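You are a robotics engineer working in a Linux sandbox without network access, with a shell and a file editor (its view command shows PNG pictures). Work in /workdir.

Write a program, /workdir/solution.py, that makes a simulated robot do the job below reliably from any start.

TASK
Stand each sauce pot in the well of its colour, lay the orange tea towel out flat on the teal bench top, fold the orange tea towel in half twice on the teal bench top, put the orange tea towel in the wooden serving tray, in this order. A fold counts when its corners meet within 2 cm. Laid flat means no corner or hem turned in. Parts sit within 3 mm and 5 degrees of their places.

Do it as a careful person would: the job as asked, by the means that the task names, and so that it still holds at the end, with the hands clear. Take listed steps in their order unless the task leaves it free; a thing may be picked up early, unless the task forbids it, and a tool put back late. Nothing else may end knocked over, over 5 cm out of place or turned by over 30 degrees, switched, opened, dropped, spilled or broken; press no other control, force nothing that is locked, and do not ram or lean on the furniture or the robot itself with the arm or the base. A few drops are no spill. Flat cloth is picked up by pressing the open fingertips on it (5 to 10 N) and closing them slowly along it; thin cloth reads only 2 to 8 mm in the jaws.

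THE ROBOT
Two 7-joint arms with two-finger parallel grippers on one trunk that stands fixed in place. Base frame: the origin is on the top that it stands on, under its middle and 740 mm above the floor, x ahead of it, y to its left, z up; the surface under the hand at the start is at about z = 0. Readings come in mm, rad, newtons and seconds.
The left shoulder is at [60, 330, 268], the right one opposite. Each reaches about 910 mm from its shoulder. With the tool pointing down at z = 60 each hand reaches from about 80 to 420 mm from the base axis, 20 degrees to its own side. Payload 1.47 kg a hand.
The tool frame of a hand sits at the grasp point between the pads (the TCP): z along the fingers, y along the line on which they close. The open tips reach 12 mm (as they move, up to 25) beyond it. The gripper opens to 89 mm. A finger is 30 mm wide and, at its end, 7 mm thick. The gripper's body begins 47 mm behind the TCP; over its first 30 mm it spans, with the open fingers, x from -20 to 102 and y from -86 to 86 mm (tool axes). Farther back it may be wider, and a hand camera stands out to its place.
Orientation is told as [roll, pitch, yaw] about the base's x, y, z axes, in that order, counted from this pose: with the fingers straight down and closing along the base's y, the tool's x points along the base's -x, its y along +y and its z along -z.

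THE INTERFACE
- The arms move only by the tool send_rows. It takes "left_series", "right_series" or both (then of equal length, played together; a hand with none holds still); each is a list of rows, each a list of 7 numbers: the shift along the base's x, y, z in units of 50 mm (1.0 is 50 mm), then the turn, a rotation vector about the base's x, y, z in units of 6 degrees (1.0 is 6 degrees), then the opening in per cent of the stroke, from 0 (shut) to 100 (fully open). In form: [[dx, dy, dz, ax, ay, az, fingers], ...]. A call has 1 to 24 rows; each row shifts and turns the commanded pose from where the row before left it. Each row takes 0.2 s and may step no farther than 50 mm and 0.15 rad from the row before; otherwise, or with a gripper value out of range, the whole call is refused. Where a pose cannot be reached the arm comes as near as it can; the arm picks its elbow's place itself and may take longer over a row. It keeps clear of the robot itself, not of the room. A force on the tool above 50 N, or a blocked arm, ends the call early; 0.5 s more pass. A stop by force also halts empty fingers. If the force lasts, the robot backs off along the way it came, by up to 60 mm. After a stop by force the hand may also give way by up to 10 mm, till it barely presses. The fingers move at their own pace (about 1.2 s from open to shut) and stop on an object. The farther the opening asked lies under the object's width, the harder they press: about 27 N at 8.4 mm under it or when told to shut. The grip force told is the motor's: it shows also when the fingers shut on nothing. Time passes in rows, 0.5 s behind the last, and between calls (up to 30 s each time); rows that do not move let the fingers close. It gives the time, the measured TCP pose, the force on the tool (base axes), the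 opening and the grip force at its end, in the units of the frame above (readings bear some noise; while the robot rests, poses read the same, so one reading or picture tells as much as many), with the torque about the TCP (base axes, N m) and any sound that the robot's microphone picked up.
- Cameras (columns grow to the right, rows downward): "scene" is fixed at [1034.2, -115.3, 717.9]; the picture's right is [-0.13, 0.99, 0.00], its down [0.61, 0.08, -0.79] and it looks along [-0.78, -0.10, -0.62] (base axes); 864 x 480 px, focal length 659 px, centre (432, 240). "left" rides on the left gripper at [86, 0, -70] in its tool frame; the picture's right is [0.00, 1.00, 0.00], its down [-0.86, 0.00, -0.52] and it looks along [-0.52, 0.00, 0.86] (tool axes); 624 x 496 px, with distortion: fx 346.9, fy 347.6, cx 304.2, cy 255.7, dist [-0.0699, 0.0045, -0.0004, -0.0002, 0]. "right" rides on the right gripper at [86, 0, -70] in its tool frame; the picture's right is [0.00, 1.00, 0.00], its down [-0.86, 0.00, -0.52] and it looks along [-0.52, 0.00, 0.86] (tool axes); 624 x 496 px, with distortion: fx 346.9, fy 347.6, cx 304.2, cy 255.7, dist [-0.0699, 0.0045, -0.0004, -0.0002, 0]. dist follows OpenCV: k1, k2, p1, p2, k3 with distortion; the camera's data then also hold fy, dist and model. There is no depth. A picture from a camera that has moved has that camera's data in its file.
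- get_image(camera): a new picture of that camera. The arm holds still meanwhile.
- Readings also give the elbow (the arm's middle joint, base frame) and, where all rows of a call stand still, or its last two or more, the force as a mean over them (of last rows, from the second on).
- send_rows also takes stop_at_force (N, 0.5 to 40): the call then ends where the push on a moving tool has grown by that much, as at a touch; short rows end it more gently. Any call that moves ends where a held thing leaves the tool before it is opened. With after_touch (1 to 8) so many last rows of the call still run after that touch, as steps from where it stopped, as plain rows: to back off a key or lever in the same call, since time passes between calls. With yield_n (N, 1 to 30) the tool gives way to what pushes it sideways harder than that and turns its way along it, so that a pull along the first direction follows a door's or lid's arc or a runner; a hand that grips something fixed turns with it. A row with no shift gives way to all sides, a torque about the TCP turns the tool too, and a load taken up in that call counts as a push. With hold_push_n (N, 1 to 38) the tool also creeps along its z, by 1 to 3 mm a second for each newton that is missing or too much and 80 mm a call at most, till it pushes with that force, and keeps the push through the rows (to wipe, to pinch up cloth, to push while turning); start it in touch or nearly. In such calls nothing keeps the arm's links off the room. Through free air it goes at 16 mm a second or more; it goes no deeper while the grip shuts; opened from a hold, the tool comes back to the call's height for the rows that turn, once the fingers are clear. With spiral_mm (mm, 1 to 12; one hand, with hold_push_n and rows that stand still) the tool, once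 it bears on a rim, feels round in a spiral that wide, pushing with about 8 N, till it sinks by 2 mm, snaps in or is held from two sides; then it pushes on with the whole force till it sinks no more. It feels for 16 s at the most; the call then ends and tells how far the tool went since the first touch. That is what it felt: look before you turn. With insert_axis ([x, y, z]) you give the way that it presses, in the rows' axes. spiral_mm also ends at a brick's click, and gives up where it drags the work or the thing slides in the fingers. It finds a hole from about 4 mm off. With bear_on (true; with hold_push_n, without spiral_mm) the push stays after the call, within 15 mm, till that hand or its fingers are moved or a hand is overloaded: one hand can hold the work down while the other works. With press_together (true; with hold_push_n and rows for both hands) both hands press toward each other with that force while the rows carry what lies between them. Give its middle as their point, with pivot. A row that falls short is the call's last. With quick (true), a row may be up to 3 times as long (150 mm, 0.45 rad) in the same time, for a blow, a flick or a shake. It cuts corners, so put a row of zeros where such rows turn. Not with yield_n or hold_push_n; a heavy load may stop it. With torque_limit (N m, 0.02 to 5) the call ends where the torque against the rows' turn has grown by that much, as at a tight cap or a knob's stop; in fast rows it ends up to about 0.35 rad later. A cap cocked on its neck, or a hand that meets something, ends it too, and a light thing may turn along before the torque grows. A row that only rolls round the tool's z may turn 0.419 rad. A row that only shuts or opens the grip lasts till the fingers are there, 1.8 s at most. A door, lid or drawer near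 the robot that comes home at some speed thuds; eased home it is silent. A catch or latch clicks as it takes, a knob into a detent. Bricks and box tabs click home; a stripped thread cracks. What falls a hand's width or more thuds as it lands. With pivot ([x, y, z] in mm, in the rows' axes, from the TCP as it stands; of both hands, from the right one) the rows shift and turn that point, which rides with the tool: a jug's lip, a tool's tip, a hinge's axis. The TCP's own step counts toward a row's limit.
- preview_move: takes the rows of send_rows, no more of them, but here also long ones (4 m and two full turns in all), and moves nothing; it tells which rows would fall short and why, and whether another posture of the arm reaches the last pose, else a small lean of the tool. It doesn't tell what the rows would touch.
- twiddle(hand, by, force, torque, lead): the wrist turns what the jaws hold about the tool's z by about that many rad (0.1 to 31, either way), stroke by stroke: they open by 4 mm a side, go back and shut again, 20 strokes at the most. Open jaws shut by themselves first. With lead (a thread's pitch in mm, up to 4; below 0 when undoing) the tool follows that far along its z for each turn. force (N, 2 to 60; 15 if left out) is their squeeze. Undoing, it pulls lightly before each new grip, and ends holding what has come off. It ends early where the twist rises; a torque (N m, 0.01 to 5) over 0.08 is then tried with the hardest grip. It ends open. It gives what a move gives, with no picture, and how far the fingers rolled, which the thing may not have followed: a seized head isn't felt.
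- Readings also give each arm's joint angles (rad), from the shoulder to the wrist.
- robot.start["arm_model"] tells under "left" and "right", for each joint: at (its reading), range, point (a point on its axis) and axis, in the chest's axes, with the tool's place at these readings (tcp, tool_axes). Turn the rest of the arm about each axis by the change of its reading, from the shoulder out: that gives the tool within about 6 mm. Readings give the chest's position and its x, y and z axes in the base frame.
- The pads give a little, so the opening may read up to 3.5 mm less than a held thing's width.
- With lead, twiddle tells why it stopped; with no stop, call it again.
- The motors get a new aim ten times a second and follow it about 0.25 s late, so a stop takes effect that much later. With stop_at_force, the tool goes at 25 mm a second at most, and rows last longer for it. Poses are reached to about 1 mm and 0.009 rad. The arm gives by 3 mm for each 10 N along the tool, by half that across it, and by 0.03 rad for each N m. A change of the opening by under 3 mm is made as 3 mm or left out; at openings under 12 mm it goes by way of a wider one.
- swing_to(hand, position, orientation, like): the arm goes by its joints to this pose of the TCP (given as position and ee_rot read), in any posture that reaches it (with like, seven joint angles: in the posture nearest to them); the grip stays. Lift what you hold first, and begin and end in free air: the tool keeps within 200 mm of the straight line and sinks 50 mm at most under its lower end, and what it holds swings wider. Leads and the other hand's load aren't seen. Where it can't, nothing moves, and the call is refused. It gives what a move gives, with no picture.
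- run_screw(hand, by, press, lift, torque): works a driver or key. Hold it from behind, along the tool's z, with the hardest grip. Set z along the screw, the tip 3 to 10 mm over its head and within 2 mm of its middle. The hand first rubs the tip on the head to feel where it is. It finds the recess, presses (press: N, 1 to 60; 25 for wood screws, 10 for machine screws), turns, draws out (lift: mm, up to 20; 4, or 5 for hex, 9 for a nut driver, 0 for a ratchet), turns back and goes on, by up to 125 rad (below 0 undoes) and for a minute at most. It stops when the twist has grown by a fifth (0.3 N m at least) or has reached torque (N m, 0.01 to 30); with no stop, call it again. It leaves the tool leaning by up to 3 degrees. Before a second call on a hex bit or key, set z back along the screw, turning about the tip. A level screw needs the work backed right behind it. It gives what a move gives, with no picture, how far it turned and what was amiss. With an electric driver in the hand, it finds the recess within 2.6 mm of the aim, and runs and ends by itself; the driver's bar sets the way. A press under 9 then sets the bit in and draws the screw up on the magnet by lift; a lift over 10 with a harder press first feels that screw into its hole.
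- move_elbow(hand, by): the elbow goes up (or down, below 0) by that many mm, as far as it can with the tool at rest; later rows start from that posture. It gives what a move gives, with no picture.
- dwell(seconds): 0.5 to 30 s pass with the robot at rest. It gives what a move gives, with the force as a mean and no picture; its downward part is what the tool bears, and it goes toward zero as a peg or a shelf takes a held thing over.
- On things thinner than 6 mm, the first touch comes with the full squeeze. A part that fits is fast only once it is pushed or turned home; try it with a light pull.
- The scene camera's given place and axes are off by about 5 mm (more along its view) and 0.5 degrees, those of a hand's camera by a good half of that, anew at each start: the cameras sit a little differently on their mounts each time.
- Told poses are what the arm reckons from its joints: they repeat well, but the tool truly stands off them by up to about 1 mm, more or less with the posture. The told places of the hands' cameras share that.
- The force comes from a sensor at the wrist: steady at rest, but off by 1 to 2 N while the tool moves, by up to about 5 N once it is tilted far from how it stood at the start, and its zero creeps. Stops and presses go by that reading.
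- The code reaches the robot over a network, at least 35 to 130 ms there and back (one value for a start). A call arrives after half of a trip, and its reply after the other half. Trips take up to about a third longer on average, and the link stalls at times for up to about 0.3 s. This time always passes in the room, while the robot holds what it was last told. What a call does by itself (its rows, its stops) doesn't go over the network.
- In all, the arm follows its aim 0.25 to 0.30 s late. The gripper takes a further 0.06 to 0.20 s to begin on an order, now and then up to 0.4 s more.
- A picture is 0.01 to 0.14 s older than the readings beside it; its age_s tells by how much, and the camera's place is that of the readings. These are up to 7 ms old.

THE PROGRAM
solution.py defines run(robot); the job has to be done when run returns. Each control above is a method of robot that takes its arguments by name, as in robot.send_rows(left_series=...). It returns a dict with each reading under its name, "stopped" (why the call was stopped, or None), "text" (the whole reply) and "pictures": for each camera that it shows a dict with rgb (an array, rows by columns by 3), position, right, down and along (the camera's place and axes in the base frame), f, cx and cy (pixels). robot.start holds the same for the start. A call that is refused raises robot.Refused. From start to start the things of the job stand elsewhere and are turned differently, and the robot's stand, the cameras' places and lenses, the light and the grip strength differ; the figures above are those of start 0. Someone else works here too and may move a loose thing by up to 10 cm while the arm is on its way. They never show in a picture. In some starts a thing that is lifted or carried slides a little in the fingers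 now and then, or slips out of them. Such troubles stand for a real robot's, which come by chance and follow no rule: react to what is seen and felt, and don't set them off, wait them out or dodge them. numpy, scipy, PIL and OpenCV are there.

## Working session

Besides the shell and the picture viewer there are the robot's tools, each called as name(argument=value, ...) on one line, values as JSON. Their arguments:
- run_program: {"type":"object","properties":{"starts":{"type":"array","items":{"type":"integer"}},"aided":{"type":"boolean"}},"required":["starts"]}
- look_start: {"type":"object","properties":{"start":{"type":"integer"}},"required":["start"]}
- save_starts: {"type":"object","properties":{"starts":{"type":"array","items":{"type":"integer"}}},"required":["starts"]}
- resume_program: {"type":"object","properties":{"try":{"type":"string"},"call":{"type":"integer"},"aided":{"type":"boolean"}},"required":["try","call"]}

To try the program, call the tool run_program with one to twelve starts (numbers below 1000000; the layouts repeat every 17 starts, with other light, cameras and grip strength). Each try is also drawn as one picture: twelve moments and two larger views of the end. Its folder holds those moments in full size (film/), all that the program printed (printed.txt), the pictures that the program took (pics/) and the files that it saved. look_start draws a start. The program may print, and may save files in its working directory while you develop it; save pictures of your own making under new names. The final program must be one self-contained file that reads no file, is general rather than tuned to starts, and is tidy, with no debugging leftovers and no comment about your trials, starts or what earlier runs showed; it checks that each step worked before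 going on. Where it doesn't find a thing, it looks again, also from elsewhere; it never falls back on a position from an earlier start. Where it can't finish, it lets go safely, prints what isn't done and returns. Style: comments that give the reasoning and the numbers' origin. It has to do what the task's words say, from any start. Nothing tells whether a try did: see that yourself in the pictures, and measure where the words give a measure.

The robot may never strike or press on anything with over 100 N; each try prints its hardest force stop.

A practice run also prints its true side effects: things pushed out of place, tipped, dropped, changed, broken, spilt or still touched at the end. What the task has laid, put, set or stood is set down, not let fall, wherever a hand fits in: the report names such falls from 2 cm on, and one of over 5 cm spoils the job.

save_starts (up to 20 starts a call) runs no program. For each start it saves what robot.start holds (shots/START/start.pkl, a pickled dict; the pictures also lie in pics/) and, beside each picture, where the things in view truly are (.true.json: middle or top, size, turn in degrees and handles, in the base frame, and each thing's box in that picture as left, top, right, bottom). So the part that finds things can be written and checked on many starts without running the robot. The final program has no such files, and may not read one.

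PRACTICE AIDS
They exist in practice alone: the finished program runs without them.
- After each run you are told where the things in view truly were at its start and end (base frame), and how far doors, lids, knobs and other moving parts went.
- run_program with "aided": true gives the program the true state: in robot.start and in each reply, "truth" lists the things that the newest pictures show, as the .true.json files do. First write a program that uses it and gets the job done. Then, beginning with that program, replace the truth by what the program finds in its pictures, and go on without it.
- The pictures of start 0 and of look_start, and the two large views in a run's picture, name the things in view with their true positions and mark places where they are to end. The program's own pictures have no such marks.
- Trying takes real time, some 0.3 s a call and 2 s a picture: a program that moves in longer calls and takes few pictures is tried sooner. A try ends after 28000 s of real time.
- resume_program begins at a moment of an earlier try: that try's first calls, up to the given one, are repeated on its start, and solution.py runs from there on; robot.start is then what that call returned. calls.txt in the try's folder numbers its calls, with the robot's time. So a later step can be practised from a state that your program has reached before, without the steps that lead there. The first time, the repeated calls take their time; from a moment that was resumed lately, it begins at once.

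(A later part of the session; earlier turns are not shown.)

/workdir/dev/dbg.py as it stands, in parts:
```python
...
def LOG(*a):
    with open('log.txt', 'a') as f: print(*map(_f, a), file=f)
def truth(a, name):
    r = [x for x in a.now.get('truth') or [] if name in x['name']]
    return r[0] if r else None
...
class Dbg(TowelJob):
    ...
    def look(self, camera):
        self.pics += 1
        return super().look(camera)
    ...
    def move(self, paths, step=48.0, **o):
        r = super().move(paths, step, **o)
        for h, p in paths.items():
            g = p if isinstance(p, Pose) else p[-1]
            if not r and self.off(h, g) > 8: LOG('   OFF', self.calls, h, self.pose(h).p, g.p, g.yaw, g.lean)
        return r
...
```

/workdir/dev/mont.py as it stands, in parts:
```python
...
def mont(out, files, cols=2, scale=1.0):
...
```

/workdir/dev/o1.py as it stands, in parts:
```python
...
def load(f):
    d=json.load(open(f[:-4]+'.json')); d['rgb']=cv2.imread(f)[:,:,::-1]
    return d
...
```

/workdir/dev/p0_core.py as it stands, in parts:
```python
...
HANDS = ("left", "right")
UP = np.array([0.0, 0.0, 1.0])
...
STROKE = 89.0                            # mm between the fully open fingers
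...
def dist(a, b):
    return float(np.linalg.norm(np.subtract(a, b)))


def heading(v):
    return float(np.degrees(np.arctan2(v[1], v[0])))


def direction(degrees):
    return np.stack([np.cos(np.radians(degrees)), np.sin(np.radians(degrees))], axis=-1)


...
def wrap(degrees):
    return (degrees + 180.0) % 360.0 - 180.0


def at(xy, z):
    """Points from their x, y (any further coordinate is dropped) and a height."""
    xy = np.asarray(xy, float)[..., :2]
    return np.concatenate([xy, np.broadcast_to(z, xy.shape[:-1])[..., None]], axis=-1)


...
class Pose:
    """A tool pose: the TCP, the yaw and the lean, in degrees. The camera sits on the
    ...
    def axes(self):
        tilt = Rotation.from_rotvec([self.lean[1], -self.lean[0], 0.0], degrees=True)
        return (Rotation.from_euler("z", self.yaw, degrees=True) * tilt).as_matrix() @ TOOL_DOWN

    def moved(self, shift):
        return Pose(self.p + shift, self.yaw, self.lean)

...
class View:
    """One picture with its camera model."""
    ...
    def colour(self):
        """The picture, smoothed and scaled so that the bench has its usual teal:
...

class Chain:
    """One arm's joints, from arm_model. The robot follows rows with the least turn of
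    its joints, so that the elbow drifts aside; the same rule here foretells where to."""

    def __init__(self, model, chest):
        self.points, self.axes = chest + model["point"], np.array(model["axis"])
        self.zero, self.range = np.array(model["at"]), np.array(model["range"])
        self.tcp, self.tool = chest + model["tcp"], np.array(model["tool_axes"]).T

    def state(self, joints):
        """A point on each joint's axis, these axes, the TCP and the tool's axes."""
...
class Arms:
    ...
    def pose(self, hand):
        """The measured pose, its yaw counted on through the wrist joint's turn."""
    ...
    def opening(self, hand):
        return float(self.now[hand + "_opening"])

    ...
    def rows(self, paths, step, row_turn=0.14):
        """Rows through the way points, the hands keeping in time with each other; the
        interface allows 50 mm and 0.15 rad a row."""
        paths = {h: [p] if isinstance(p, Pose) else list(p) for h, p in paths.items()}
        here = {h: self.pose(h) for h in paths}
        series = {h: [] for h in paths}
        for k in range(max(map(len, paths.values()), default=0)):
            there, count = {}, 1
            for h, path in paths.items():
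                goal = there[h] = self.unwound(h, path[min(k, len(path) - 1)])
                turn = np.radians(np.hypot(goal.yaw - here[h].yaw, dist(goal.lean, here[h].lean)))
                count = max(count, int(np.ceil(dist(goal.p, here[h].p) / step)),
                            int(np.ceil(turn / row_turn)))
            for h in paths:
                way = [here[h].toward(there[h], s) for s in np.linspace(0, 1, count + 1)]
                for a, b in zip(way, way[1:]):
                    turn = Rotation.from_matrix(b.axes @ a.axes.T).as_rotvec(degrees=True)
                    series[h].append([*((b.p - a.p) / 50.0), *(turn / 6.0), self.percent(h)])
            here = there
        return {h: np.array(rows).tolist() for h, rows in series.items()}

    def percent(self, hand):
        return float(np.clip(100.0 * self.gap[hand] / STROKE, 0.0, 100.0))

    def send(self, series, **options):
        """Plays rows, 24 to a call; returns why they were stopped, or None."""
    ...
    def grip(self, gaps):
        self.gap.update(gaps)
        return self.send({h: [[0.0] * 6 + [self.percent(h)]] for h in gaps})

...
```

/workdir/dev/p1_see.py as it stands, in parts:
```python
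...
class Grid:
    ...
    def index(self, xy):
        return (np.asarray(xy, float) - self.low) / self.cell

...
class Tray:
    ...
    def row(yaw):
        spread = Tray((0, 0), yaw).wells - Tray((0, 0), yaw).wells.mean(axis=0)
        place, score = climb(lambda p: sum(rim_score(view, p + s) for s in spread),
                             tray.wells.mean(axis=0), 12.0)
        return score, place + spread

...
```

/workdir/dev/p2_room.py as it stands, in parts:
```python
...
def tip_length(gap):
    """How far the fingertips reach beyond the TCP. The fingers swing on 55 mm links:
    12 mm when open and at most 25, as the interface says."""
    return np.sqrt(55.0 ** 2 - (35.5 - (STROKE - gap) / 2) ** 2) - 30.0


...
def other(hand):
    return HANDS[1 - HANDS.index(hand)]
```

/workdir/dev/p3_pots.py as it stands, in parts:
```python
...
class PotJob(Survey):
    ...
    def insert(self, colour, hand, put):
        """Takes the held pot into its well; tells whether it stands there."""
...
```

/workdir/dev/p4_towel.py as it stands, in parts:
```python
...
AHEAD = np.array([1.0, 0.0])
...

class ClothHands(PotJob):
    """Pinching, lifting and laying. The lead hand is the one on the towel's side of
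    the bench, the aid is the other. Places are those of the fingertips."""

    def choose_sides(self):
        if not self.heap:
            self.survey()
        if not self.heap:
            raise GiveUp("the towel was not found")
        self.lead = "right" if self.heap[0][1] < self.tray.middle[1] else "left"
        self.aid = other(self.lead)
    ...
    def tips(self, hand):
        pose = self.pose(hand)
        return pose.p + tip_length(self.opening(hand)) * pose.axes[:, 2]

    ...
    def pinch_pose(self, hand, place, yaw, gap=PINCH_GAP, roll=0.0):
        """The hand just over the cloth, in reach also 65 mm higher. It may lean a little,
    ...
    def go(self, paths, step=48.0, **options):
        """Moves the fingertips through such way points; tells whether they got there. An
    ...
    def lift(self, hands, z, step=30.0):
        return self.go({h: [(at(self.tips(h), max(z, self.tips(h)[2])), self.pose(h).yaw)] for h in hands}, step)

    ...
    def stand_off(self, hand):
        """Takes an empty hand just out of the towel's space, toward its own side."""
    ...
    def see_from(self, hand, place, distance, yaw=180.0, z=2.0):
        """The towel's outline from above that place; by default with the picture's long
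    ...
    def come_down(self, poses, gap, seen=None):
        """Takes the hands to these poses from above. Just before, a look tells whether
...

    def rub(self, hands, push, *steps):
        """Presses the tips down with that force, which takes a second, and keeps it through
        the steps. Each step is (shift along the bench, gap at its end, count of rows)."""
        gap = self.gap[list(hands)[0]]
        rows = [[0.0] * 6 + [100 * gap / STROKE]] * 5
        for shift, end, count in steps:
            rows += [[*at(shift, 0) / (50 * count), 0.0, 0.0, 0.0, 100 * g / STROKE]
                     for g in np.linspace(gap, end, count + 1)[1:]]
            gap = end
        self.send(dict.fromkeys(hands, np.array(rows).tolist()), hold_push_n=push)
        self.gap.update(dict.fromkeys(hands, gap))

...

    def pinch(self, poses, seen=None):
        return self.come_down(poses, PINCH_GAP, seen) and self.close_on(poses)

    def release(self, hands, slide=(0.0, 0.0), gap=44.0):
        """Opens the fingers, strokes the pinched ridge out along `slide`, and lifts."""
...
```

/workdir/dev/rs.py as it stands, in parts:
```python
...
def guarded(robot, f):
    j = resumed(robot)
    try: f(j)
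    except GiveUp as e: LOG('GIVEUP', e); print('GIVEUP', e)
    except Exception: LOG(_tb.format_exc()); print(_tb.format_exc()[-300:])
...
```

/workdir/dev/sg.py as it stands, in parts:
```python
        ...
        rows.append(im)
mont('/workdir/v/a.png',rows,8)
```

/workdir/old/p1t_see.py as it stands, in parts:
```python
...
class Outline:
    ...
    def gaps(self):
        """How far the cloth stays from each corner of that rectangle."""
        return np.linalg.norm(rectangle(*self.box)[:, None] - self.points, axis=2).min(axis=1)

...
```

```bash
cd /workdir; cp dev/p*.py old/; python3 - <<'E'
import re
p='/workdir/dev/p0_core.py'; s=open(p).read()
s=s.replace('''                for a, b in zip(way, way[1:]):
                    turn = Rotation.from_matrix(b.axes @ a.axes.T).as_rotvec(degrees=True)
                    series[h].append([*((b.p - a.p) / 50.0), *(turn / 6.0), self.percent(h)])
            here = there
        return {h: np.array(rows).tolist() for h, rows in series.items()}

    def percent(self, hand):
        return float(np.clip(100.0 * self.gap[hand] / STROKE, 0.0, 100.0))
''','''                series[h] += [row(a, b, self.gap[h]) for a, b in zip(way, way[1:])]
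            here = there
        return series
''')
s=s.replace('''return self.send({h: [[0.0] * 6 + [self.percent(h)]] for h in gaps})''','''return self.send({h: [row(self.pose(h), self.pose(h), gap)] for h, gap in gaps.items()})''')
s=s.replace('''class Chain:
''','''def row(a, b, gap):
    """The row from one pose to another, in the interface's units."""
    turn = Rotation.from_matrix(b.axes @ a.axes.T).as_rotvec(degrees=True)
    return np.r_[(b.p - a.p) / 50.0, turn / 6.0, np.clip(100.0 * gap / STROKE, 0.0, 100.0)].round(6).tolist()


class Chain:
''')
open(p,'w').write(s)
E
grep -n "percent" dev/p*.py dev/dbg.py dev/mock.py; cat dev/p3_pots.py
```

```text
# --------------------------------------------------------------- the survey

SURE = 0.8   # pots score 0.85 or more, other patches 0.72 or less


class Survey(Room):
    """Finds the bench and the things on it, and how the hands' cameras are mounted."""

    def __init__(self, robot):
        super().__init__(robot)
        self.well_colours = None

    @property
    def wells(self):
        return dict(zip(self.well_colours, self.tray.wells))

    def stands(self, colour):
        return colour in self.pots and dist(self.pots[colour][0], self.wells[colour]) < 5

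    def set_tray(self, tray):
        """The pots that stand in their wells go where the tray goes."""
        standing = [c for c in COLOURS if self.well_colours and self.stands(c)]
        self.tray = tray
        self.pots.update({c: (self.wells[c], FLOOR_Z) for c in standing})

    def overviews(self, back=False):
        """Pictures of the whole bench from 500 mm up, each hand sweeping its half;
        with `back`, from other places, which show what lies behind the arms' feet."""
        stations = ([(400, 50, 175, 14), (400, 330, 180, 14), (410, 400, 180, -12), (330, 570, 195, 14)] if not back else
                    [(260, 70, 150, 0), (470, 200, 180, -10), (140, 640, 235, 0)])
        views = []
        self.gap = dict.fromkeys(HANDS, STROKE)
        for pair in zip(stations, stations[::-1]):
            goals = {h: Pose((x, side * y, 430), side * yaw, (lean, 0))
                     for h, side, (x, y, yaw, lean) in zip(HANDS, (1, -1), pair)}
            ways = {h: self.route(h, self.pose(h), goals[h]) for h in HANDS}
            for hand in HANDS:
                self.prepare(hand, ways[hand])
            self.move(ways)
            views += [self.look(h) for h in HANDS]
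        return views

    def survey(self):
        """Looks for everything afresh; where something is missing, from other places too."""
        if self.bench is None:
            # The arms may start with the wrist near its stop, so they first swing to a
            # plain posture, the one farther out first so that the other finds room.
            for hand in sorted(HANDS, key=lambda h: -self.pose(h).p[1] * self.shoulder[h][1]):
                self.swing(hand, Pose((400, self.shoulder[hand][1], 430), 180, (14, 0)))
        else:
            for hand in sorted(HANDS, key=lambda h: self.pose(h).p[1] * self.shoulder[h][1]):
                self.park(hand)
        views, tray = [], None
        for back in (False, True):
            views += self.overviews(back)
            bench = find_bench(views) if self.bench is None else self.bench
            tray = None if bench is None else find_tray(views, bench)
            if tray is None:
                continue
            # This search is good to 8 mm; a closer measure within that still holds.
            if self.tray is None or np.abs(tray.footprint - self.tray.footprint).max() > 12:
                self.set_tray(tray)
            self.bench = bench
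            self.heap = find_heap(views, bench, self.tray)
            self.note_pots(views)
            if self.heap and len(self.pots) == len(COLOURS):
                break
        LOG("survey", self.now["time"], self.bench, tray and (tray.middle, tray.yaw), self.heap, list(self.pots.items()))
        if tray is None:
            raise GiveUp("the tray was not found")

    def bench_places(self, step):
        places = Grid(self.bench.min(axis=0), self.bench.max(axis=0), step).xy.reshape(-1, 2)
        return places[depth_in(self.bench, places) > 0]

    def note_pots(self, views):
        places = self.bench_places(4.0)
        in_tray = depth_in(self.tray.footprint, places) > 0
        for colour in COLOURS:
            if self.well_colours and self.stands(colour):
                continue
            self.pots.pop(colour, None)
            for region, foot in ((places[~in_tray], 0.0), (places[in_tray], FLOOR_Z)):
                found = [f for f in (find_pot(v, colour, region, foot) for v in views) if f[0] > SURE]
                if found and colour not in self.pots:
                    best = max(found, key=lambda f: f[0])[1]
                    self.pots[colour] = np.median([p for _, p in found if dist(p, best) < 20], axis=0), foot

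    def sightings(self, hand, target, find):
        """What `find` makes of up to three close pictures, the hand turned three ways."""
        self.park(other(hand))
        self.gap[hand] = STROKE
        sides = [(-80, -55, -110), (0, 25, -25), (80, 55, 110)]
        if self.twist(hand, self.pose(hand)) > 0:
            sides.reverse()
        views = (self.look_at(hand, target, 235, twists) for twists in sides)
        found = [(view, find(view)) for view in views if view is not None]
        return [(view, places) for view, places in found if places is not None]

    def calibrate_on_wells(self, hand):
        """Finds this hand's camera mount, and with it the wells to half a millimetre."""
        def rims(view):
            places, scores = find_rims(view, self.tray)
            return places if scores.min() > 0.05 else None

        seen = self.sightings(hand, at(self.tray.wells.mean(axis=0), RIM_Z), rims)
        if len(seen) < 2:
            return False
        mount, x, misfit = fit_mount(seen, RIM_Z, lambda x: Tray(x[:2], x[2]).wells,
                                     np.r_[self.tray.middle, self.tray.yaw])
        LOG("mount wells", hand, len(seen), mount, misfit)
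        if misfit > 1.5:
            return False
        self.mount[hand], self.tray = mount, Tray(x[:2], x[2])
        votes = sum(rim_votes(*sighting) for sighting in seen)
        self.well_colours = [COLOURS[k] for k in optimize.linear_sum_assignment(-votes)[1]]
        return True

    def calibrate_on_pot(self, hand, colour):
        old, foot = self.pots[colour]

        def lid(view):
            score, place = find_pot(view, colour, square(old, 20), foot)
            return place[None] if score > SURE else None

        seen = self.sightings(hand, at(old, foot + POT_HEIGHT), lid)
        if len(seen) < 2:
            return False
        mount, place, misfit = fit_mount(seen, foot + POT_HEIGHT, lambda x: x[None], old)
        LOG("mount pot", hand, len(seen), mount, misfit)
        if misfit > 1.5:
            return False
        self.mount[hand], self.pots[colour] = mount, (place, foot)
        return True

    def calibrate(self):
        """The wells are the best marks; a hand that is too far from them uses a pot."""
        first = self.nearer_hand(self.tray.wells.mean(axis=0))
        for _ in range(3):
            if self.calibrate_on_wells(first):
                break
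            self.survey()
        else:
            raise GiveUp("the wells were not found")
        hand = other(first)
        foot = self.shoulder[hand][:2]
        if dist(self.tray.wells.mean(axis=0), foot) > 620 or not self.calibrate_on_wells(hand):
            handy = sorted(self.pots, key=lambda c: abs(dist(self.pots[c][0], foot) - 380))
            any(self.calibrate_on_pot(hand, colour) for colour in handy[:2])


# ------------------------------------------------------------------ the pots

POT_GAP, RELEASE_GAP = 56.0, 45.0   # 10 mm a side to take a pot, 5 mm to let it go
GRASP_Z = 46.0                      # the pads' middle over the pot's foot: above the tray's wall


def pot_pose(place, foot, yaw, lean):
    """The hand round a pot; the pads' middle lies 10 mm beyond the TCP. The hand leans
    only about the line on which it closes, so the pads stay upright."""
    pose = Pose(np.zeros(3), yaw, (lean, 0))
    return pose.to(at(place, foot + GRASP_Z) - 10 * pose.axes[:, 2])


def pot_points(lean):
    """The foot of a held pot, in the tool frame."""
    pose = pot_pose(np.zeros(2), 0.0, 0.0, lean)
    return (at(POT_RADIUS * direction(np.arange(0.0, 360.0, 45.0)), 0.0) - pose.p) @ pose.axes


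class PotJob(Survey):
    """Stands the pots in their wells."""

    def __init__(self, robot):
        super().__init__(robot)
        self.failed = set()   # (colour, hand, lean) with which the arm did not get through

    def holds(self, hand, colour, place, foot, lean, gap):
        """The best ways, with their costs, to have the hand round the pot at this place."""
        options = []
        # The robot lets a hand near the other arm's foot or behind the mast only in some postures.
        cramped = (max(0.0, 200 - dist(place, self.shoulder[other(hand)][:2]))
                   + max(0.0, 130 - place[0]) * (place[1] * self.shoulder[hand][1] < 0)) / 12
        for twist in np.arange(-150.0, 151.0, 10.0):
            pose = pot_pose(place, foot, self.bearing(hand, place) + 180 + twist, lean)
            above = self.approach(pose)
            if self.in_reach(hand, pose) and self.in_reach(hand, above):
                room = min(self.clearance(p, gap, (colour, "towel")) for p in (pose, pose.toward(above, 0.5), above))
                if room > 3:
                    options.append((abs(twist) / 60 + 25 / min(room, 25) + cramped, pose))
        return sorted(options, key=lambda o: o[0])[:8:3]

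    @staticmethod
    def approach(pose):
        return pose.moved(-75 * pose.axes[:, 2])

    def plan(self, colour, place, foot):
        """Finds a hand and its poses to take the pot from where it stands to the place."""
        plans = []
        for hand, lean in itertools.product(HANDS, (0, 15, -15, 30, -30, 42, -42)):
            takes = self.holds(hand, colour, *self.pots[colour], lean, POT_GAP)
            sets = self.holds(hand, colour, place, foot, lean, RELEASE_GAP) if takes else []
            cost = abs(lean) / 8 + 10 * ((colour, hand, lean) in self.failed)
            plans += [(cost + a + b + max(self.stretch(hand, p) for p in (take, put)) / 300, hand, take, put)
                      for a, take in takes for b, put in sets]
        for _, hand, take, put in sorted(plans, key=lambda p: p[0])[:40]:
            if (self.clear_route(hand, self.pose(hand), self.approach(take), POT_GAP, self.load[hand])
                    and self.clear_route(hand, take.moved(25 * UP), put.moved(30 * UP), 35,
                                         pot_points(take.lean[0]), (colour,))):
                return hand, take, put
        return None

    def relay_plan(self, colour):
        """Where no one grip serves both ends, the pot first goes to a free spot from which
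        the hand nearer the well can take it with any lean."""
        start, well = self.pots[colour][0], self.wells[colour]
        foot = self.shoulder[self.nearer_hand(well)][:2]
        spots = [p for p in self.bench_places(30.0)
                 if 270 < dist(p, foot) < 540 and dist(p, start) > 60 and p[0] > 170
                 and depth_in(self.bench, p) > 70 and self.room_at(at(p, 10)[None], (colour,)) > 55]
        for spot in sorted(spots, key=lambda p: dist(p, start) + 0.5 * dist(p, well))[:40:8]:
            plan = self.plan(colour, spot, 0.0)
            if plan:
                return plan
        raise GiveUp("no way was found to reach the %s pot" % colour)

    def has_pot(self, hand):
        return 29 < self.opening(hand) < 38

    def take_pot(self, colour, hand, take):
        """Looks once more from just above, since the pot may have been moved, and grips it.
        Returns the pose in which it was gripped, or None."""
        self.park(other(hand))
        self.gap[hand] = POT_GAP
        if not self.travel(hand, self.approach(take)):
            self.failed.add((colour, hand, take.lean[0]))
            self.park(hand)
            return None
        old, foot = self.pots.pop(colour)
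        view = self.look(hand)
        # Before an arm's white foot, only the sides of the white pot stand out.
        for span, enough in ((130, SURE), (8, 0.25)):
            score, place = find_pot(view, colour, square(old, span), foot)
            LOG("take", colour, hand, score, place, old, TRUE(self, colour))
            if score > enough:
                break
        else:
            self.failed.add((colour, hand, take.lean[0]))
            return None
        if dist(place, old) > 15:
            self.pots[colour] = place, foot
            return None
        take = pot_pose(place, foot, take.yaw, take.lean[0])
        way = [take.moved(-45 * take.axes[:, 2]), take]
        self.prepare(hand, way + [take.moved(75 * UP)])
        if self.reaches({hand: way}) and not self.move({hand: way}, 25.0):
            self.settle(hand, take)
            self.grip({hand: 0.0})
            if self.has_pot(hand):
                self.load[hand] = pot_points(take.lean[0])
                self.move({hand: take.moved(25 * UP)}, 25.0)
                return take
        self.failed.add((colour, hand, take.lean[0]))
        self.let_go(hand, POT_GAP)
        return None

    def let_go(self, hand, gap=RELEASE_GAP):
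        self.grip({hand: gap})
        self.load[hand] = np.zeros((0, 3))
        self.move({hand: self.approach(self.pose(hand))}, 30.0)

    def carry(self, hand, goal):
        return self.travel(hand, goal, 35.0) and self.has_pot(hand)

    def lower(self, hand, goal):
        """Lowers the held pot till it bears; tells how far above the goal the hand is then.
        Brushing a well's wall stays under 10 N."""
        self.move({hand: goal.moved(-1.5 * UP)}, 5.0, stop_at_force=10.0)
        LOG("lowered", self.pose(hand).p - goal.p, self.force(hand), bool(self.now["stopped"]))
        return self.pose(hand).p[2] - goal.p[2]

    def set_down(self, colour, hand, put):
        """Stands the held pot on the bench or on the tray's floor, and lets it go."""
        if self.carry(hand, put.moved(20 * UP)):
            self.lower(hand, put)
            pads = put.p + 10 * put.axes[:, 2]
            self.pots[colour] = pads[:2], round(pads[2] - GRASP_Z)
        elif self.has_pot(hand):
            return False
        self.let_go(hand)
        return True

    def sight_well(self, colour, hand, put):
        """Holds the pot so that the camera sees the well just past it, 12 degrees off the
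        fingers' direction. Returns the well's place and how far the pot has slid, or None."""
        well = self.wells[colour]
        hovers = []
        for turn, depth, aside in itertools.product((0, 45, -45, 90, -90), (190.0, 225.0, 260.0), (0.21, 0.1)):
            hover = Pose(put.p, put.yaw + turn, put.lean)
            hover = hover.to(at(well, RIM_Z) - hover.axes @ (86 - aside * depth, 0, depth - 70))
            if hover.p[2] > 138 and self.in_reach(hand, hover):
                hovers.append(hover)
        for hover in hovers[:10:3]:
            if self.carry(hand, hover):
                break
            if not self.has_pot(hand):
                return None
        else:
            LOG("no hover")
            return (well, 0.0) if self.carry(hand, put.moved(70 * UP)) else None
        view, pose = self.look(hand), self.pose(hand)
        rim, score = climb(lambda p: rim_score(view, p), well, 9.0)
        pads = pose.p + 10 * pose.axes[:, 2]
        drop = pot_drop(view, pads[:2], pads[2] - GRASP_Z)
        LOG("rim", colour, rim - well, score, rim_votes(view, rim[None])[0], "drop", drop, pads - (0, 0, 16), TRUE(self, colour))
        if score < 0.05 or COLOURS[rim_votes(view, rim[None]).argmax()] != colour:
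            return None
        self.set_tray(Tray(self.tray.middle + rim - well, self.tray.yaw))
        return rim, drop

    def insert(self, colour, hand, put):
        """Takes the held pot into its well; tells whether it stands there."""
        for _ in range(3):
            sighted = self.sight_well(colour, hand, put)
            if sighted is None:
                return False
            well, drop = sighted
            goal = pot_pose(well, FLOOR_Z, put.yaw, put.lean[0])
            over = goal.moved((24 + drop) * UP)
            way = [goal.moved((70 + drop) * UP), over]
            self.prepare(hand, way + [goal, self.approach(goal)])
            if not self.reaches({hand: way + [goal]}) or self.move({hand: way}, 25.0):
                return False
            self.settle(hand, over)
            # The well is 18 mm deep, so a pot that bears within 8 mm of the floor is in it.
            # One that has slid down in the fingers bears sooner: there the wall is felt for.
            seated = self.lower(hand, goal) <= 8
            if not seated and self.has_pot(hand):
                self.send({hand: [[0.0] * 7] * 4}, hold_push_n=8.0, spiral_mm=5.0, insert_axis=[0, 0, -1])
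                high = self.pose(hand).p[2] - goal.p[2]
                seated = high <= 8 or high - drop <= 8 and "two sides" in self.now["text"]
                LOG("spiral", high, self.now["text"][:200])
            if seated and self.has_pot(hand):
                self.let_go(hand)
                self.pots[colour] = well, FLOOR_Z
                return True
            self.move({hand: self.pose(hand).moved(70 * UP)}, 25.0)
        return False

    def move_pot(self, colour):
        """One step toward the well: into it, or else to a spot from where that is possible."""
        plan = self.plan(colour, self.wells[colour], FLOOR_Z)
        hand, take, put = plan or self.relay_plan(colour)
        LOG("plan" if plan else "relay", colour, hand, take.p, take.yaw, take.lean[0], put.p, put.yaw, self.now["time"])
        origin = self.take_pot(colour, hand, take)
        if origin is None or (self.insert if plan else self.set_down)(colour, hand, put):
            return
        # The way was blocked, the tray has moved or the pot has slipped out.
        self.failed.add((colour, hand, take.lean[0]))
        if not self.has_pot(hand):
            self.let_go(hand)
        elif not self.set_down(colour, hand, origin):
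            raise GiveUp("the arm is held up with the %s pot" % colour)
        self.survey()

    def check_pots(self):
        """Looks at the wells and forgets every pot that is not seen in its own."""
        hand = self.nearer_hand(self.tray.wells.mean(axis=0))
        self.park(other(hand))
        self.gap[hand] = STROKE
        view = self.look_at(hand, at(self.tray.wells.mean(axis=0), FLOOR_Z + POT_HEIGHT), 260)
        for colour, well in self.wells.items() if view else ():
            score, place = find_pot(view, colour, square(well, 12), FLOOR_Z)
            LOG("check", colour, score, place is not None and place - well)
            if score < 0.5 or dist(place, well) > 7:
                del self.pots[colour]
        return all(map(self.stands, COLOURS))

    def stand_pots(self):
        self.calibrate()
        for _ in range(24):   # eight moves at the most if all goes well
            todo = [c for c in COLOURS if not self.stands(c)]
            if not todo and self.check_pots():
                return
            if len(self.pots) < len(COLOURS):
                self.survey()
            todo = [c for c in self.pots if not self.stands(c)]
            if todo:
                # A well near an arm's foot needs a leaning hand, so it is filled
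                # while its neighbours are empty.
                self.move_pot(min(todo, key=lambda c: min(dist(self.wells[c], s[:2]) for s in self.shoulder.values())))
            elif len(self.pots) < len(COLOURS):
                break
        raise GiveUp("not in their wells: " + ", ".join(c for c in COLOURS if not self.stands(c)))
```

```bash
cd /workdir; python3 - <<'E'
p='/workdir/dev/p4_towel.py'; s=open(p).read()
a=s.index('    def rub(self'); b=s.index('    def pinch(self')
s=s[:a]+'''    def rub(self, hands, push, way, *steps):
        """Presses the tips down with that force, which takes a second, and keeps it through
        the steps. Each is (run along `way`, gap, dip, count of rows)."""
        series = {}
        for hand in hands:
            here = self.pose(hand)
            states = [np.array([0.0, self.gap[hand], dip_of(here, way)])] * 6
            for run, gap, dip, count in steps:
                states += list(np.linspace(states[-1], (states[-1][0] + run, gap, dip), count + 1)[1:])
            poses = [dipped(here, at(run * way, 0), gap, way, dip) for run, gap, dip in states]
            series[hand] = [row(a, b, state[1]) for a, b, state in zip(poses, poses[1:], states[1:])]
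            self.gap[hand] = states[-1][1]
        return not self.send(series, hold_push_n=push)

    def close_on(self, hands, way=AHEAD, steps=((0.0, 0.0, 0.0, 4),), least=1.2, push=7.0):
        """Presses the open tips on the cloth with 7 N and closes them slowly along it. Tells
        whether each hand then reads at least that much cloth; if not, all let go."""
        self.rub(hands, push, way, *steps)
        LOG("  pinch", [(h, self.tips(h), self.pose(h).yaw, self.opening(h)) for h in hands], self.now["time"])
        caught = all(self.opening(h) > least for h in hands)
        if not caught:
            self.release(hands)
        return caught

'''+s[b:]
s=s.replace('''

class ClothHands(PotJob):''','''

def dip_of(pose, way):
    """The angle by which the finger that is ahead along `way` stands lower than the other."""
    return pose.lean[1] * (-1 if way @ direction(pose.yaw + 90) > 0 else 1)


def dipped(pose, place, gap, way, dip):
    """The hand turned to that dip, with its lower fingertip at the height of `place`."""
    pose = Pose(place, pose.yaw, (pose.lean[0], dip_of(Pose(place, pose.yaw, (0, dip)), way)))
    return pose.moved((gap / 2 + 7) * abs(np.sin(np.radians(dip))) * UP - tip_length(gap) * pose.axes[:, 2])


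class ClothHands(PotJob):''',1)
open(p,'w').write(s)
E
cat > dev/xl.py <<'E'
def corners(j, tag='', cam='scene'):
    j.look(cam); t = truth(j, 'towel'); LOG('C', tag, '#%d' % j.pics, t and np.array(t['own_corners']), t and t['top_z'], [j.opening(h) for h in HANDS], j.now['time']); return t and np.array(t['own_corners'])
def top(j, d=300., z=8.):
    return j.see_from('right', j.last_seen, d, z=z)
def axis(seen, out):
    mid, yaw, size = seen.box
    ax = max(direction([yaw, yaw + 90, yaw + 180, yaw + 270]), key=lambda d: d @ out)
    return mid + ax * ((seen.points - mid) @ ax).max(), ax
def epinch(j, hand, edge, out, gap, h, yaw, n=8, push=7., beside=6., cap=10.):
    dip = lambda g: min(cap, np.degrees(np.arcsin(min(1, h / (g + 7)))))
    spot = edge - (gap / 2 - beside) * out
    pose = dipped(j.pinch_pose(hand, spot, yaw, gap), at(spot, 8), gap, out, dip(gap))
    j.come_down({hand: pose}, gap)
    return j.close_on([hand], out, [(-gap / 2 / n, g, dip(g), 1) for g in np.linspace(gap, 0, n + 1)[1:]], 0., push)
def fold2(j, hand, seen, out, gap=40., h=1.5, back=54., lean=0., n=5):
    edge, out = axis(seen, out); far, way = axis(seen, -out)
    yaw = 180 + wrap(2 * (heading(out) + 90)) / 2
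    epinch(j, hand, edge, out, gap, h, yaw, n)
    p = j.tips(hand)[:2]; q = far - back * way; R = dist(p, q) / 2; m = (p + q) / 2
    j.go({hand: [(at(m - R * np.cos(a) * way, 16 + 0.75 * R * np.sin(a)), yaw) for a in np.radians(np.arange(20., 181., 20.))]}, 25.)
    if lean: j.move({hand: dipped(j.pose(hand), at(q, 12), 0., way, lean)}, 20.)
    corners(j, 'pre', hand); j.release([hand], gap=44.)
    j.last_seen = far - 100 * way
    return way
def stroke(j, hand, seen, way, start=92., gap=86., dip=-1., push=6.):
    end, way = axis(seen, way); spot = end - start * way
    yaw = 180 + wrap(2 * (heading(way) + 90)) / 2
    j.come_down({hand: dipped(j.pinch_pose(hand, spot, yaw, 0.), at(spot, 12), 0., way, dip)}, 0.)
    j.rub([hand], push, way, (gap / 2, gap, dip, 10))
    j.lift([hand], 85., 40.)
def lifted(j, hand, p, out, hang=True, land=3.):
    yaw = j.pose(hand).yaw
    j.go({hand: [(at(p - 45 * out, 90), yaw)]}, 25.); corners(j, 'peel', hand)
    if hang:
        j.go({hand: [(at(p - 130 * out, 215), yaw), (at(p - 130 * out, 250), yaw)]}, 25.); corners(j, 'hang', hand)
        j.go({hand: [(at(p - 151 * out, 168), yaw), (at(p - 164 * out, 154), yaw)]}, 14.)
    j.go({hand: [(at(p - land * out, 16), yaw)]}, 14.)
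def carry(j, hand, seen, out, gap=56., h=4., hang=True, **k):
    edge, out = axis(seen, out)
    LOG('CARRY', gap, h, k)
    epinch(j, hand, edge, out, gap, h, 180 + wrap(2 * (heading(out) + 90)) / 2, **k)
    lifted(j, hand, j.tips(hand)[:2], out, hang)
    j.release([hand], gap=gap)
E
cat dev/xl.py > dev/x1.py; cat >> dev/x1.py <<'E'
def exp(j):
    h = 'right'; Y = np.array([0, 1.]); j.last_seen = j.middle
    j.stand_off('left')
    seen = top(j, 460., 5.)
    way = fold2(j, h, seen, -Y)
    seen = top(j)
    stroke(j, h, seen, way)
    seen = top(j)
    for hh in (4., 5.5, 3.):
        carry(j, h, seen, Y, h=hh)
        seen = top(j)
def run(robot): guarded(robot, exp)
E
python3 dev/rs.py dev/x1.py 017_start17:704
```

```text
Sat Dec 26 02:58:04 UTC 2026
017_start17 ['450', '704.2', 's', 'preview_move']
```

resume_program(try="017_start17", call=450, aided=true)

```text
start 17: the program ran to its end; ended at 801 s after 67 calls; force stops 0; side effects: none; picture: runs/032_start17/film.png
truly, at the start (base frame, mm): wooden serving tray middle [315.0, 2.0, 16.0], turned 147.0 degrees; chilli sauce pot middle [140.0, -229.0, 30.0], turned 8.0 degrees; garlic sauce pot middle [127.0, -590.0, 30.0], turned -80.0 degrees; mint sauce pot middle [235.0, -384.0, 30.0], turned 55.0 degrees; mango sauce pot middle [4.0, -208.0, 30.0], turned 60.0 degrees; orange tea towel middle [434.0, -449.0, 29.0], its own corners [[491.0, -539.0, 7.0], [401.0, -488.0, 1.0], [467.0, -402.0, 1.0], [462.0, -511.0, 45.0]], 15% lying open; teal bench top top [200.0, -100.0, 0.0], turned 90.0 degrees; serving tray top [332.0, 28.0, 6.0], turned 147.0 degrees
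truly, at the end (base frame, mm): wooden serving tray middle [315.0, 2.0, 16.0], turned 147.0 degrees; chilli sauce pot middle [307.0, -141.0, 36.0], turned -74.0 degrees; garlic sauce pot middle [266.0, -114.0, 36.0], turned -10.0 degrees; mint sauce pot middle [226.0, -89.0, 36.0], turned 127.0 degrees; mango sauce pot middle [185.0, -61.0, 36.0], turned -47.0 degrees; orange tea towel middle [363.0, -312.0, 6.0], its own corners [[450.0, -245.0, 3.0], [449.0, -240.0, 2.0], [452.0, -244.0, 21.0], [450.0, -244.0, 1.0]], 25% lying open; teal bench top top [200.0, -100.0, 0.0], turned 90.0 degrees; serving tray top [332.0, 28.0, 6.0], turned 147.0 degrees
```

```bash
cd /workdir; cut -c1-220 runs/032_start17/log.txt | grep -v swivel; ls runs/032_start17/pics | grep png | tr '\n' ' '
```

```text
area 1 [377,-392] 47.5 37
  pic #1 right t 707 (0.5 ([378,-406] 91.6 [399,149]) [393,140] [396,145] [4.28,2.49,2.9,3.24] 1) {14 [[441,-211,4],[445,-596,14],[445,-606,1],[438,-211,1]] 0.52}
  pinch ((right [385,-574,2] 181 7)) 714
C pre #2 [[442,-218,5],[430,-270,30],[427,-279,8],[440,-218,1]] 32 (39.8 7) 719
  pic #3 right t 723 (0.247 ([376,-310] 91 [202,144]) [197,139] [201,142] [3.9,9.4,0.9,3.1] 1) {19 [[443,-218,4],[434,-211,1],[434,-213,15],[441,-217,1]] 0.26}
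  pic #4 right t 734 (0.249 ([376,-303] 91.3 [204,144]) [198,138] [202,143] [5.6,7.9,2.4,1.7] 1) {18 [[443,-211,3],[436,-203,1],[434,-203,10],[441,-210,1]] 0.26}
CARRY 56 4 {}
  pinch ((right [379,-250,5] 181 11.3)) 740
C peel #5 [[437,-277,92],[428,-276,95],[431,-321,123],[433,-273,92]] 125 (39.8 8.2) 742
C hang #6 [[446,-360,249],[434,-357,254],[441,-405,280],[441,-355,250]] 294 (39.8 7.4) 745
  pic #7 right t 756 (0.242 ([373,-301] 86.3 [200,144]) [196,134] [199,142] [3.2,6.9,4.3,2.8] 1) {28 [[448,-214,2],[443,-205,1],[442,-207,10],[445,-210,1]] 0.26}
CARRY 56 5.5 {}
  pinch ((right [378,-252,4] 176 11.3)) 763
C peel #8 [[438,-289,86],[431,-287,90],[428,-317,122],[435,-286,85]] 122 (39.8 9) 765
C hang #9 [[434,-373,237],[429,-372,243],[430,-403,274],[431,-369,237]] 291 (39.8 9) 768
  pic #10 right t 778 (0.238 ([362,-312] 78.1 [198,144]) [192,136] [197,142] [3.14,3.83,3.07,2.32] 1) {30 [[450,-235,2],[446,-229,1],[446,-231,14],[446,-233,1]] 0.26}
CARRY 56 3 {}
  pinch ((right [376,-263,4] 168 8.6)) 785
C peel #11 [[428,-301,94],[425,-297,94],[419,-349,126],[425,-298,93]] 129 (39.8 8.2) 787
C hang #12 [[413,-381,241],[410,-377,241],[411,-433,271],[411,-378,240]] 295 (39.8 8.2) 790
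  pic #13 right t 800 (0.236 ([357,-312] 71.3 [199,143]) [191,135] [197,141] [3.82,4.1,4.52,2.64] 1) {33 [[450,-245,3],[449,-240,2],[452,-244,21],[450,-244,1]] 0.25}
505_right.png 511_right.png 516_right.png 524_right.png 531_right.png 533_right.png 540_right.png 546_right.png 548_right.png 555_right.png 562_right.png 564_right.png 571_right.png 
```

```bash
cd /workdir; cat > /tmp/q.py <<'E'
import sys,glob; sys.path.insert(0,'/workdir/dev')
from o1 import *
F=sorted(glob.glob('/workdir/runs/%s/pics/*.png'%sys.argv[1]),key=lambda f:int(f.split('/')[-1].split('_')[0]))
F=[f for f in F if '/000_' not in f]
I=[int(a) for a in sys.argv[4:]] or range(1,len(F)+1)
ims=[]
for i in I:
    im=cv2.resize(cv2.imread(F[i-1]),None,fx=float(sys.argv[3]),fy=float(sys.argv[3]),interpolation=cv2.INTER_AREA); cv2.putText(im,'#%d'%i,(4,14),0,.5,(0,255,255),1); ims.append(im)
mont('/workdir/v/a.png',ims,int(sys.argv[2]))
E
cp /tmp/q.py dev/rp.py; python3 dev/rp.py 032_start17 4 0.6 2 3 4 5 6 7 8 9 10 11 12 13
```

```text
(no output)
```

View /workdir/v/a.png

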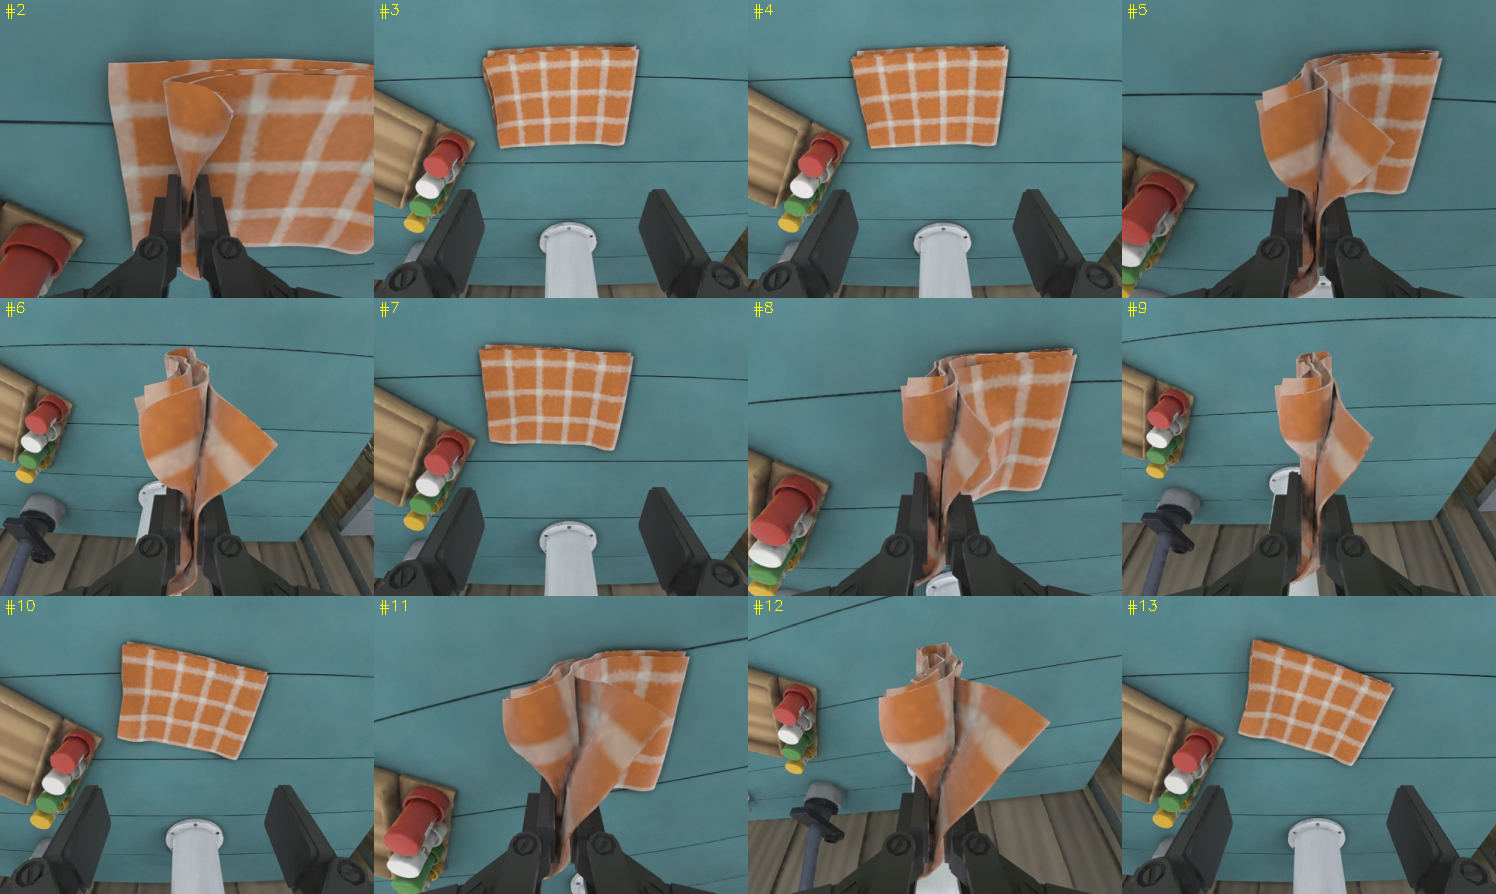

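```bash
cd /workdir; cat > /tmp/q.py <<'E'
import sys,glob; sys.path.insert(0,'/workdir/dev')
from o1 import *
def st(f,box,name):
    v=View(load('/workdir/runs/'+f)); x0,y0,x1,y1=box
    c=v.colour[y0:y1,x0:x1].reshape(-1,3); raw=v.rgb[y0:y1,x0:x1].reshape(-1,3)
    h,s,val=cv2.cvtColor(c[None],cv2.COLOR_RGB2HSV)[0].T
    k=s>np.percentile(s,55)
    print(name,f,'h',np.percentile(h[k],[5,50,95]).round(),'s',np.percentile(s[k],[5,50,95]).round(2),'B/G',np.percentile((c[:,2]/c[:,1])[k],[5,50,95]).round(2),'pale',np.percentile((c[:,2]/c[:,1]),[90]).round(2),'raw',np.median(raw[k],0))
st('031_start47/pics/338_right.png',(200,40,400,140),'towel'); st('031_start47/pics/307_right.png',(200,100,400,180),'towel'); st('031_start47/pics/338_right.png',(0,175,60,250),'wood');st('031_start47/pics/307_right.png',(0,230,70,310),'wood')
st('031_start47/pics/338_right.png',(114,255,132,272),'mango')
st('031_start38/pics/467_left.png',(260,90,380,200),'towel'); st('031_start38/pics/467_left.png',(260,235,400,250),'wood');st('031_start38/pics/467_left.png',(360,30,400,65),'wood dark')
st('031_start41/pics/449_right.png',(300,110,390,230),'towel'); st('031_start41/pics/449_right.png',(5,80,60,260),'wood')
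E
python3 /tmp/q.py
```

```text
towel 031_start47/pics/338_right.png h [32. 34. 36.] s [0.54 0.6  0.62] B/G [0.53 0.54 0.6 ] pale [0.89] raw [254. 185. 105.]
towel 031_start47/pics/307_right.png h [25. 27. 28.] s [0.59 0.66 0.68] B/G [0.52 0.54 0.61] pale [0.86] raw [254. 159.  90.]
wood 031_start47/pics/338_right.png h [33. 34. 36.] s [0.39 0.4  0.41] B/G [0.71 0.72 0.74] pale [0.74] raw [236. 193. 145.]
wood 031_start47/pics/307_right.png h [33. 34. 36.] s [0.39 0.41 0.42] B/G [0.71 0.72 0.73] pale [0.74] raw [206. 167. 126.]
mango 031_start47/pics/338_right.png h [45. 51. 61.] s [0.6  0.61 0.68] B/G [0.38 0.4  0.45] pale [0.56] raw [247.5 222.   92. ]
towel 031_start38/pics/467_left.png h [24. 25. 26.] s [0.64 0.68 0.7 ] B/G [0.51 0.53 0.58] pale [0.85] raw [189. 105.  53.]
wood 031_start38/pics/467_left.png h [31. 33. 34.] s [0.42 0.42 0.44] B/G [0.7  0.71 0.72] pale [0.73] raw [138. 103.  71.]
wood dark 031_start38/pics/467_left.png h [31. 33. 34.] s [0.38 0.39 0.4 ] B/G [0.73 0.74 0.75] pale [0.77] raw [103.  79.  56.]
towel 031_start41/pics/449_right.png h [25. 26. 26.] s [0.66 0.68 0.69] B/G [0.51 0.52 0.55] pale [0.86] raw [229. 134.  68.]
wood 031_start41/pics/449_right.png h [32. 34. 37.] s [0.4  0.41 0.43] B/G [0.71 0.72 0.73] pale [0.73] raw [188. 148. 102.]
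```

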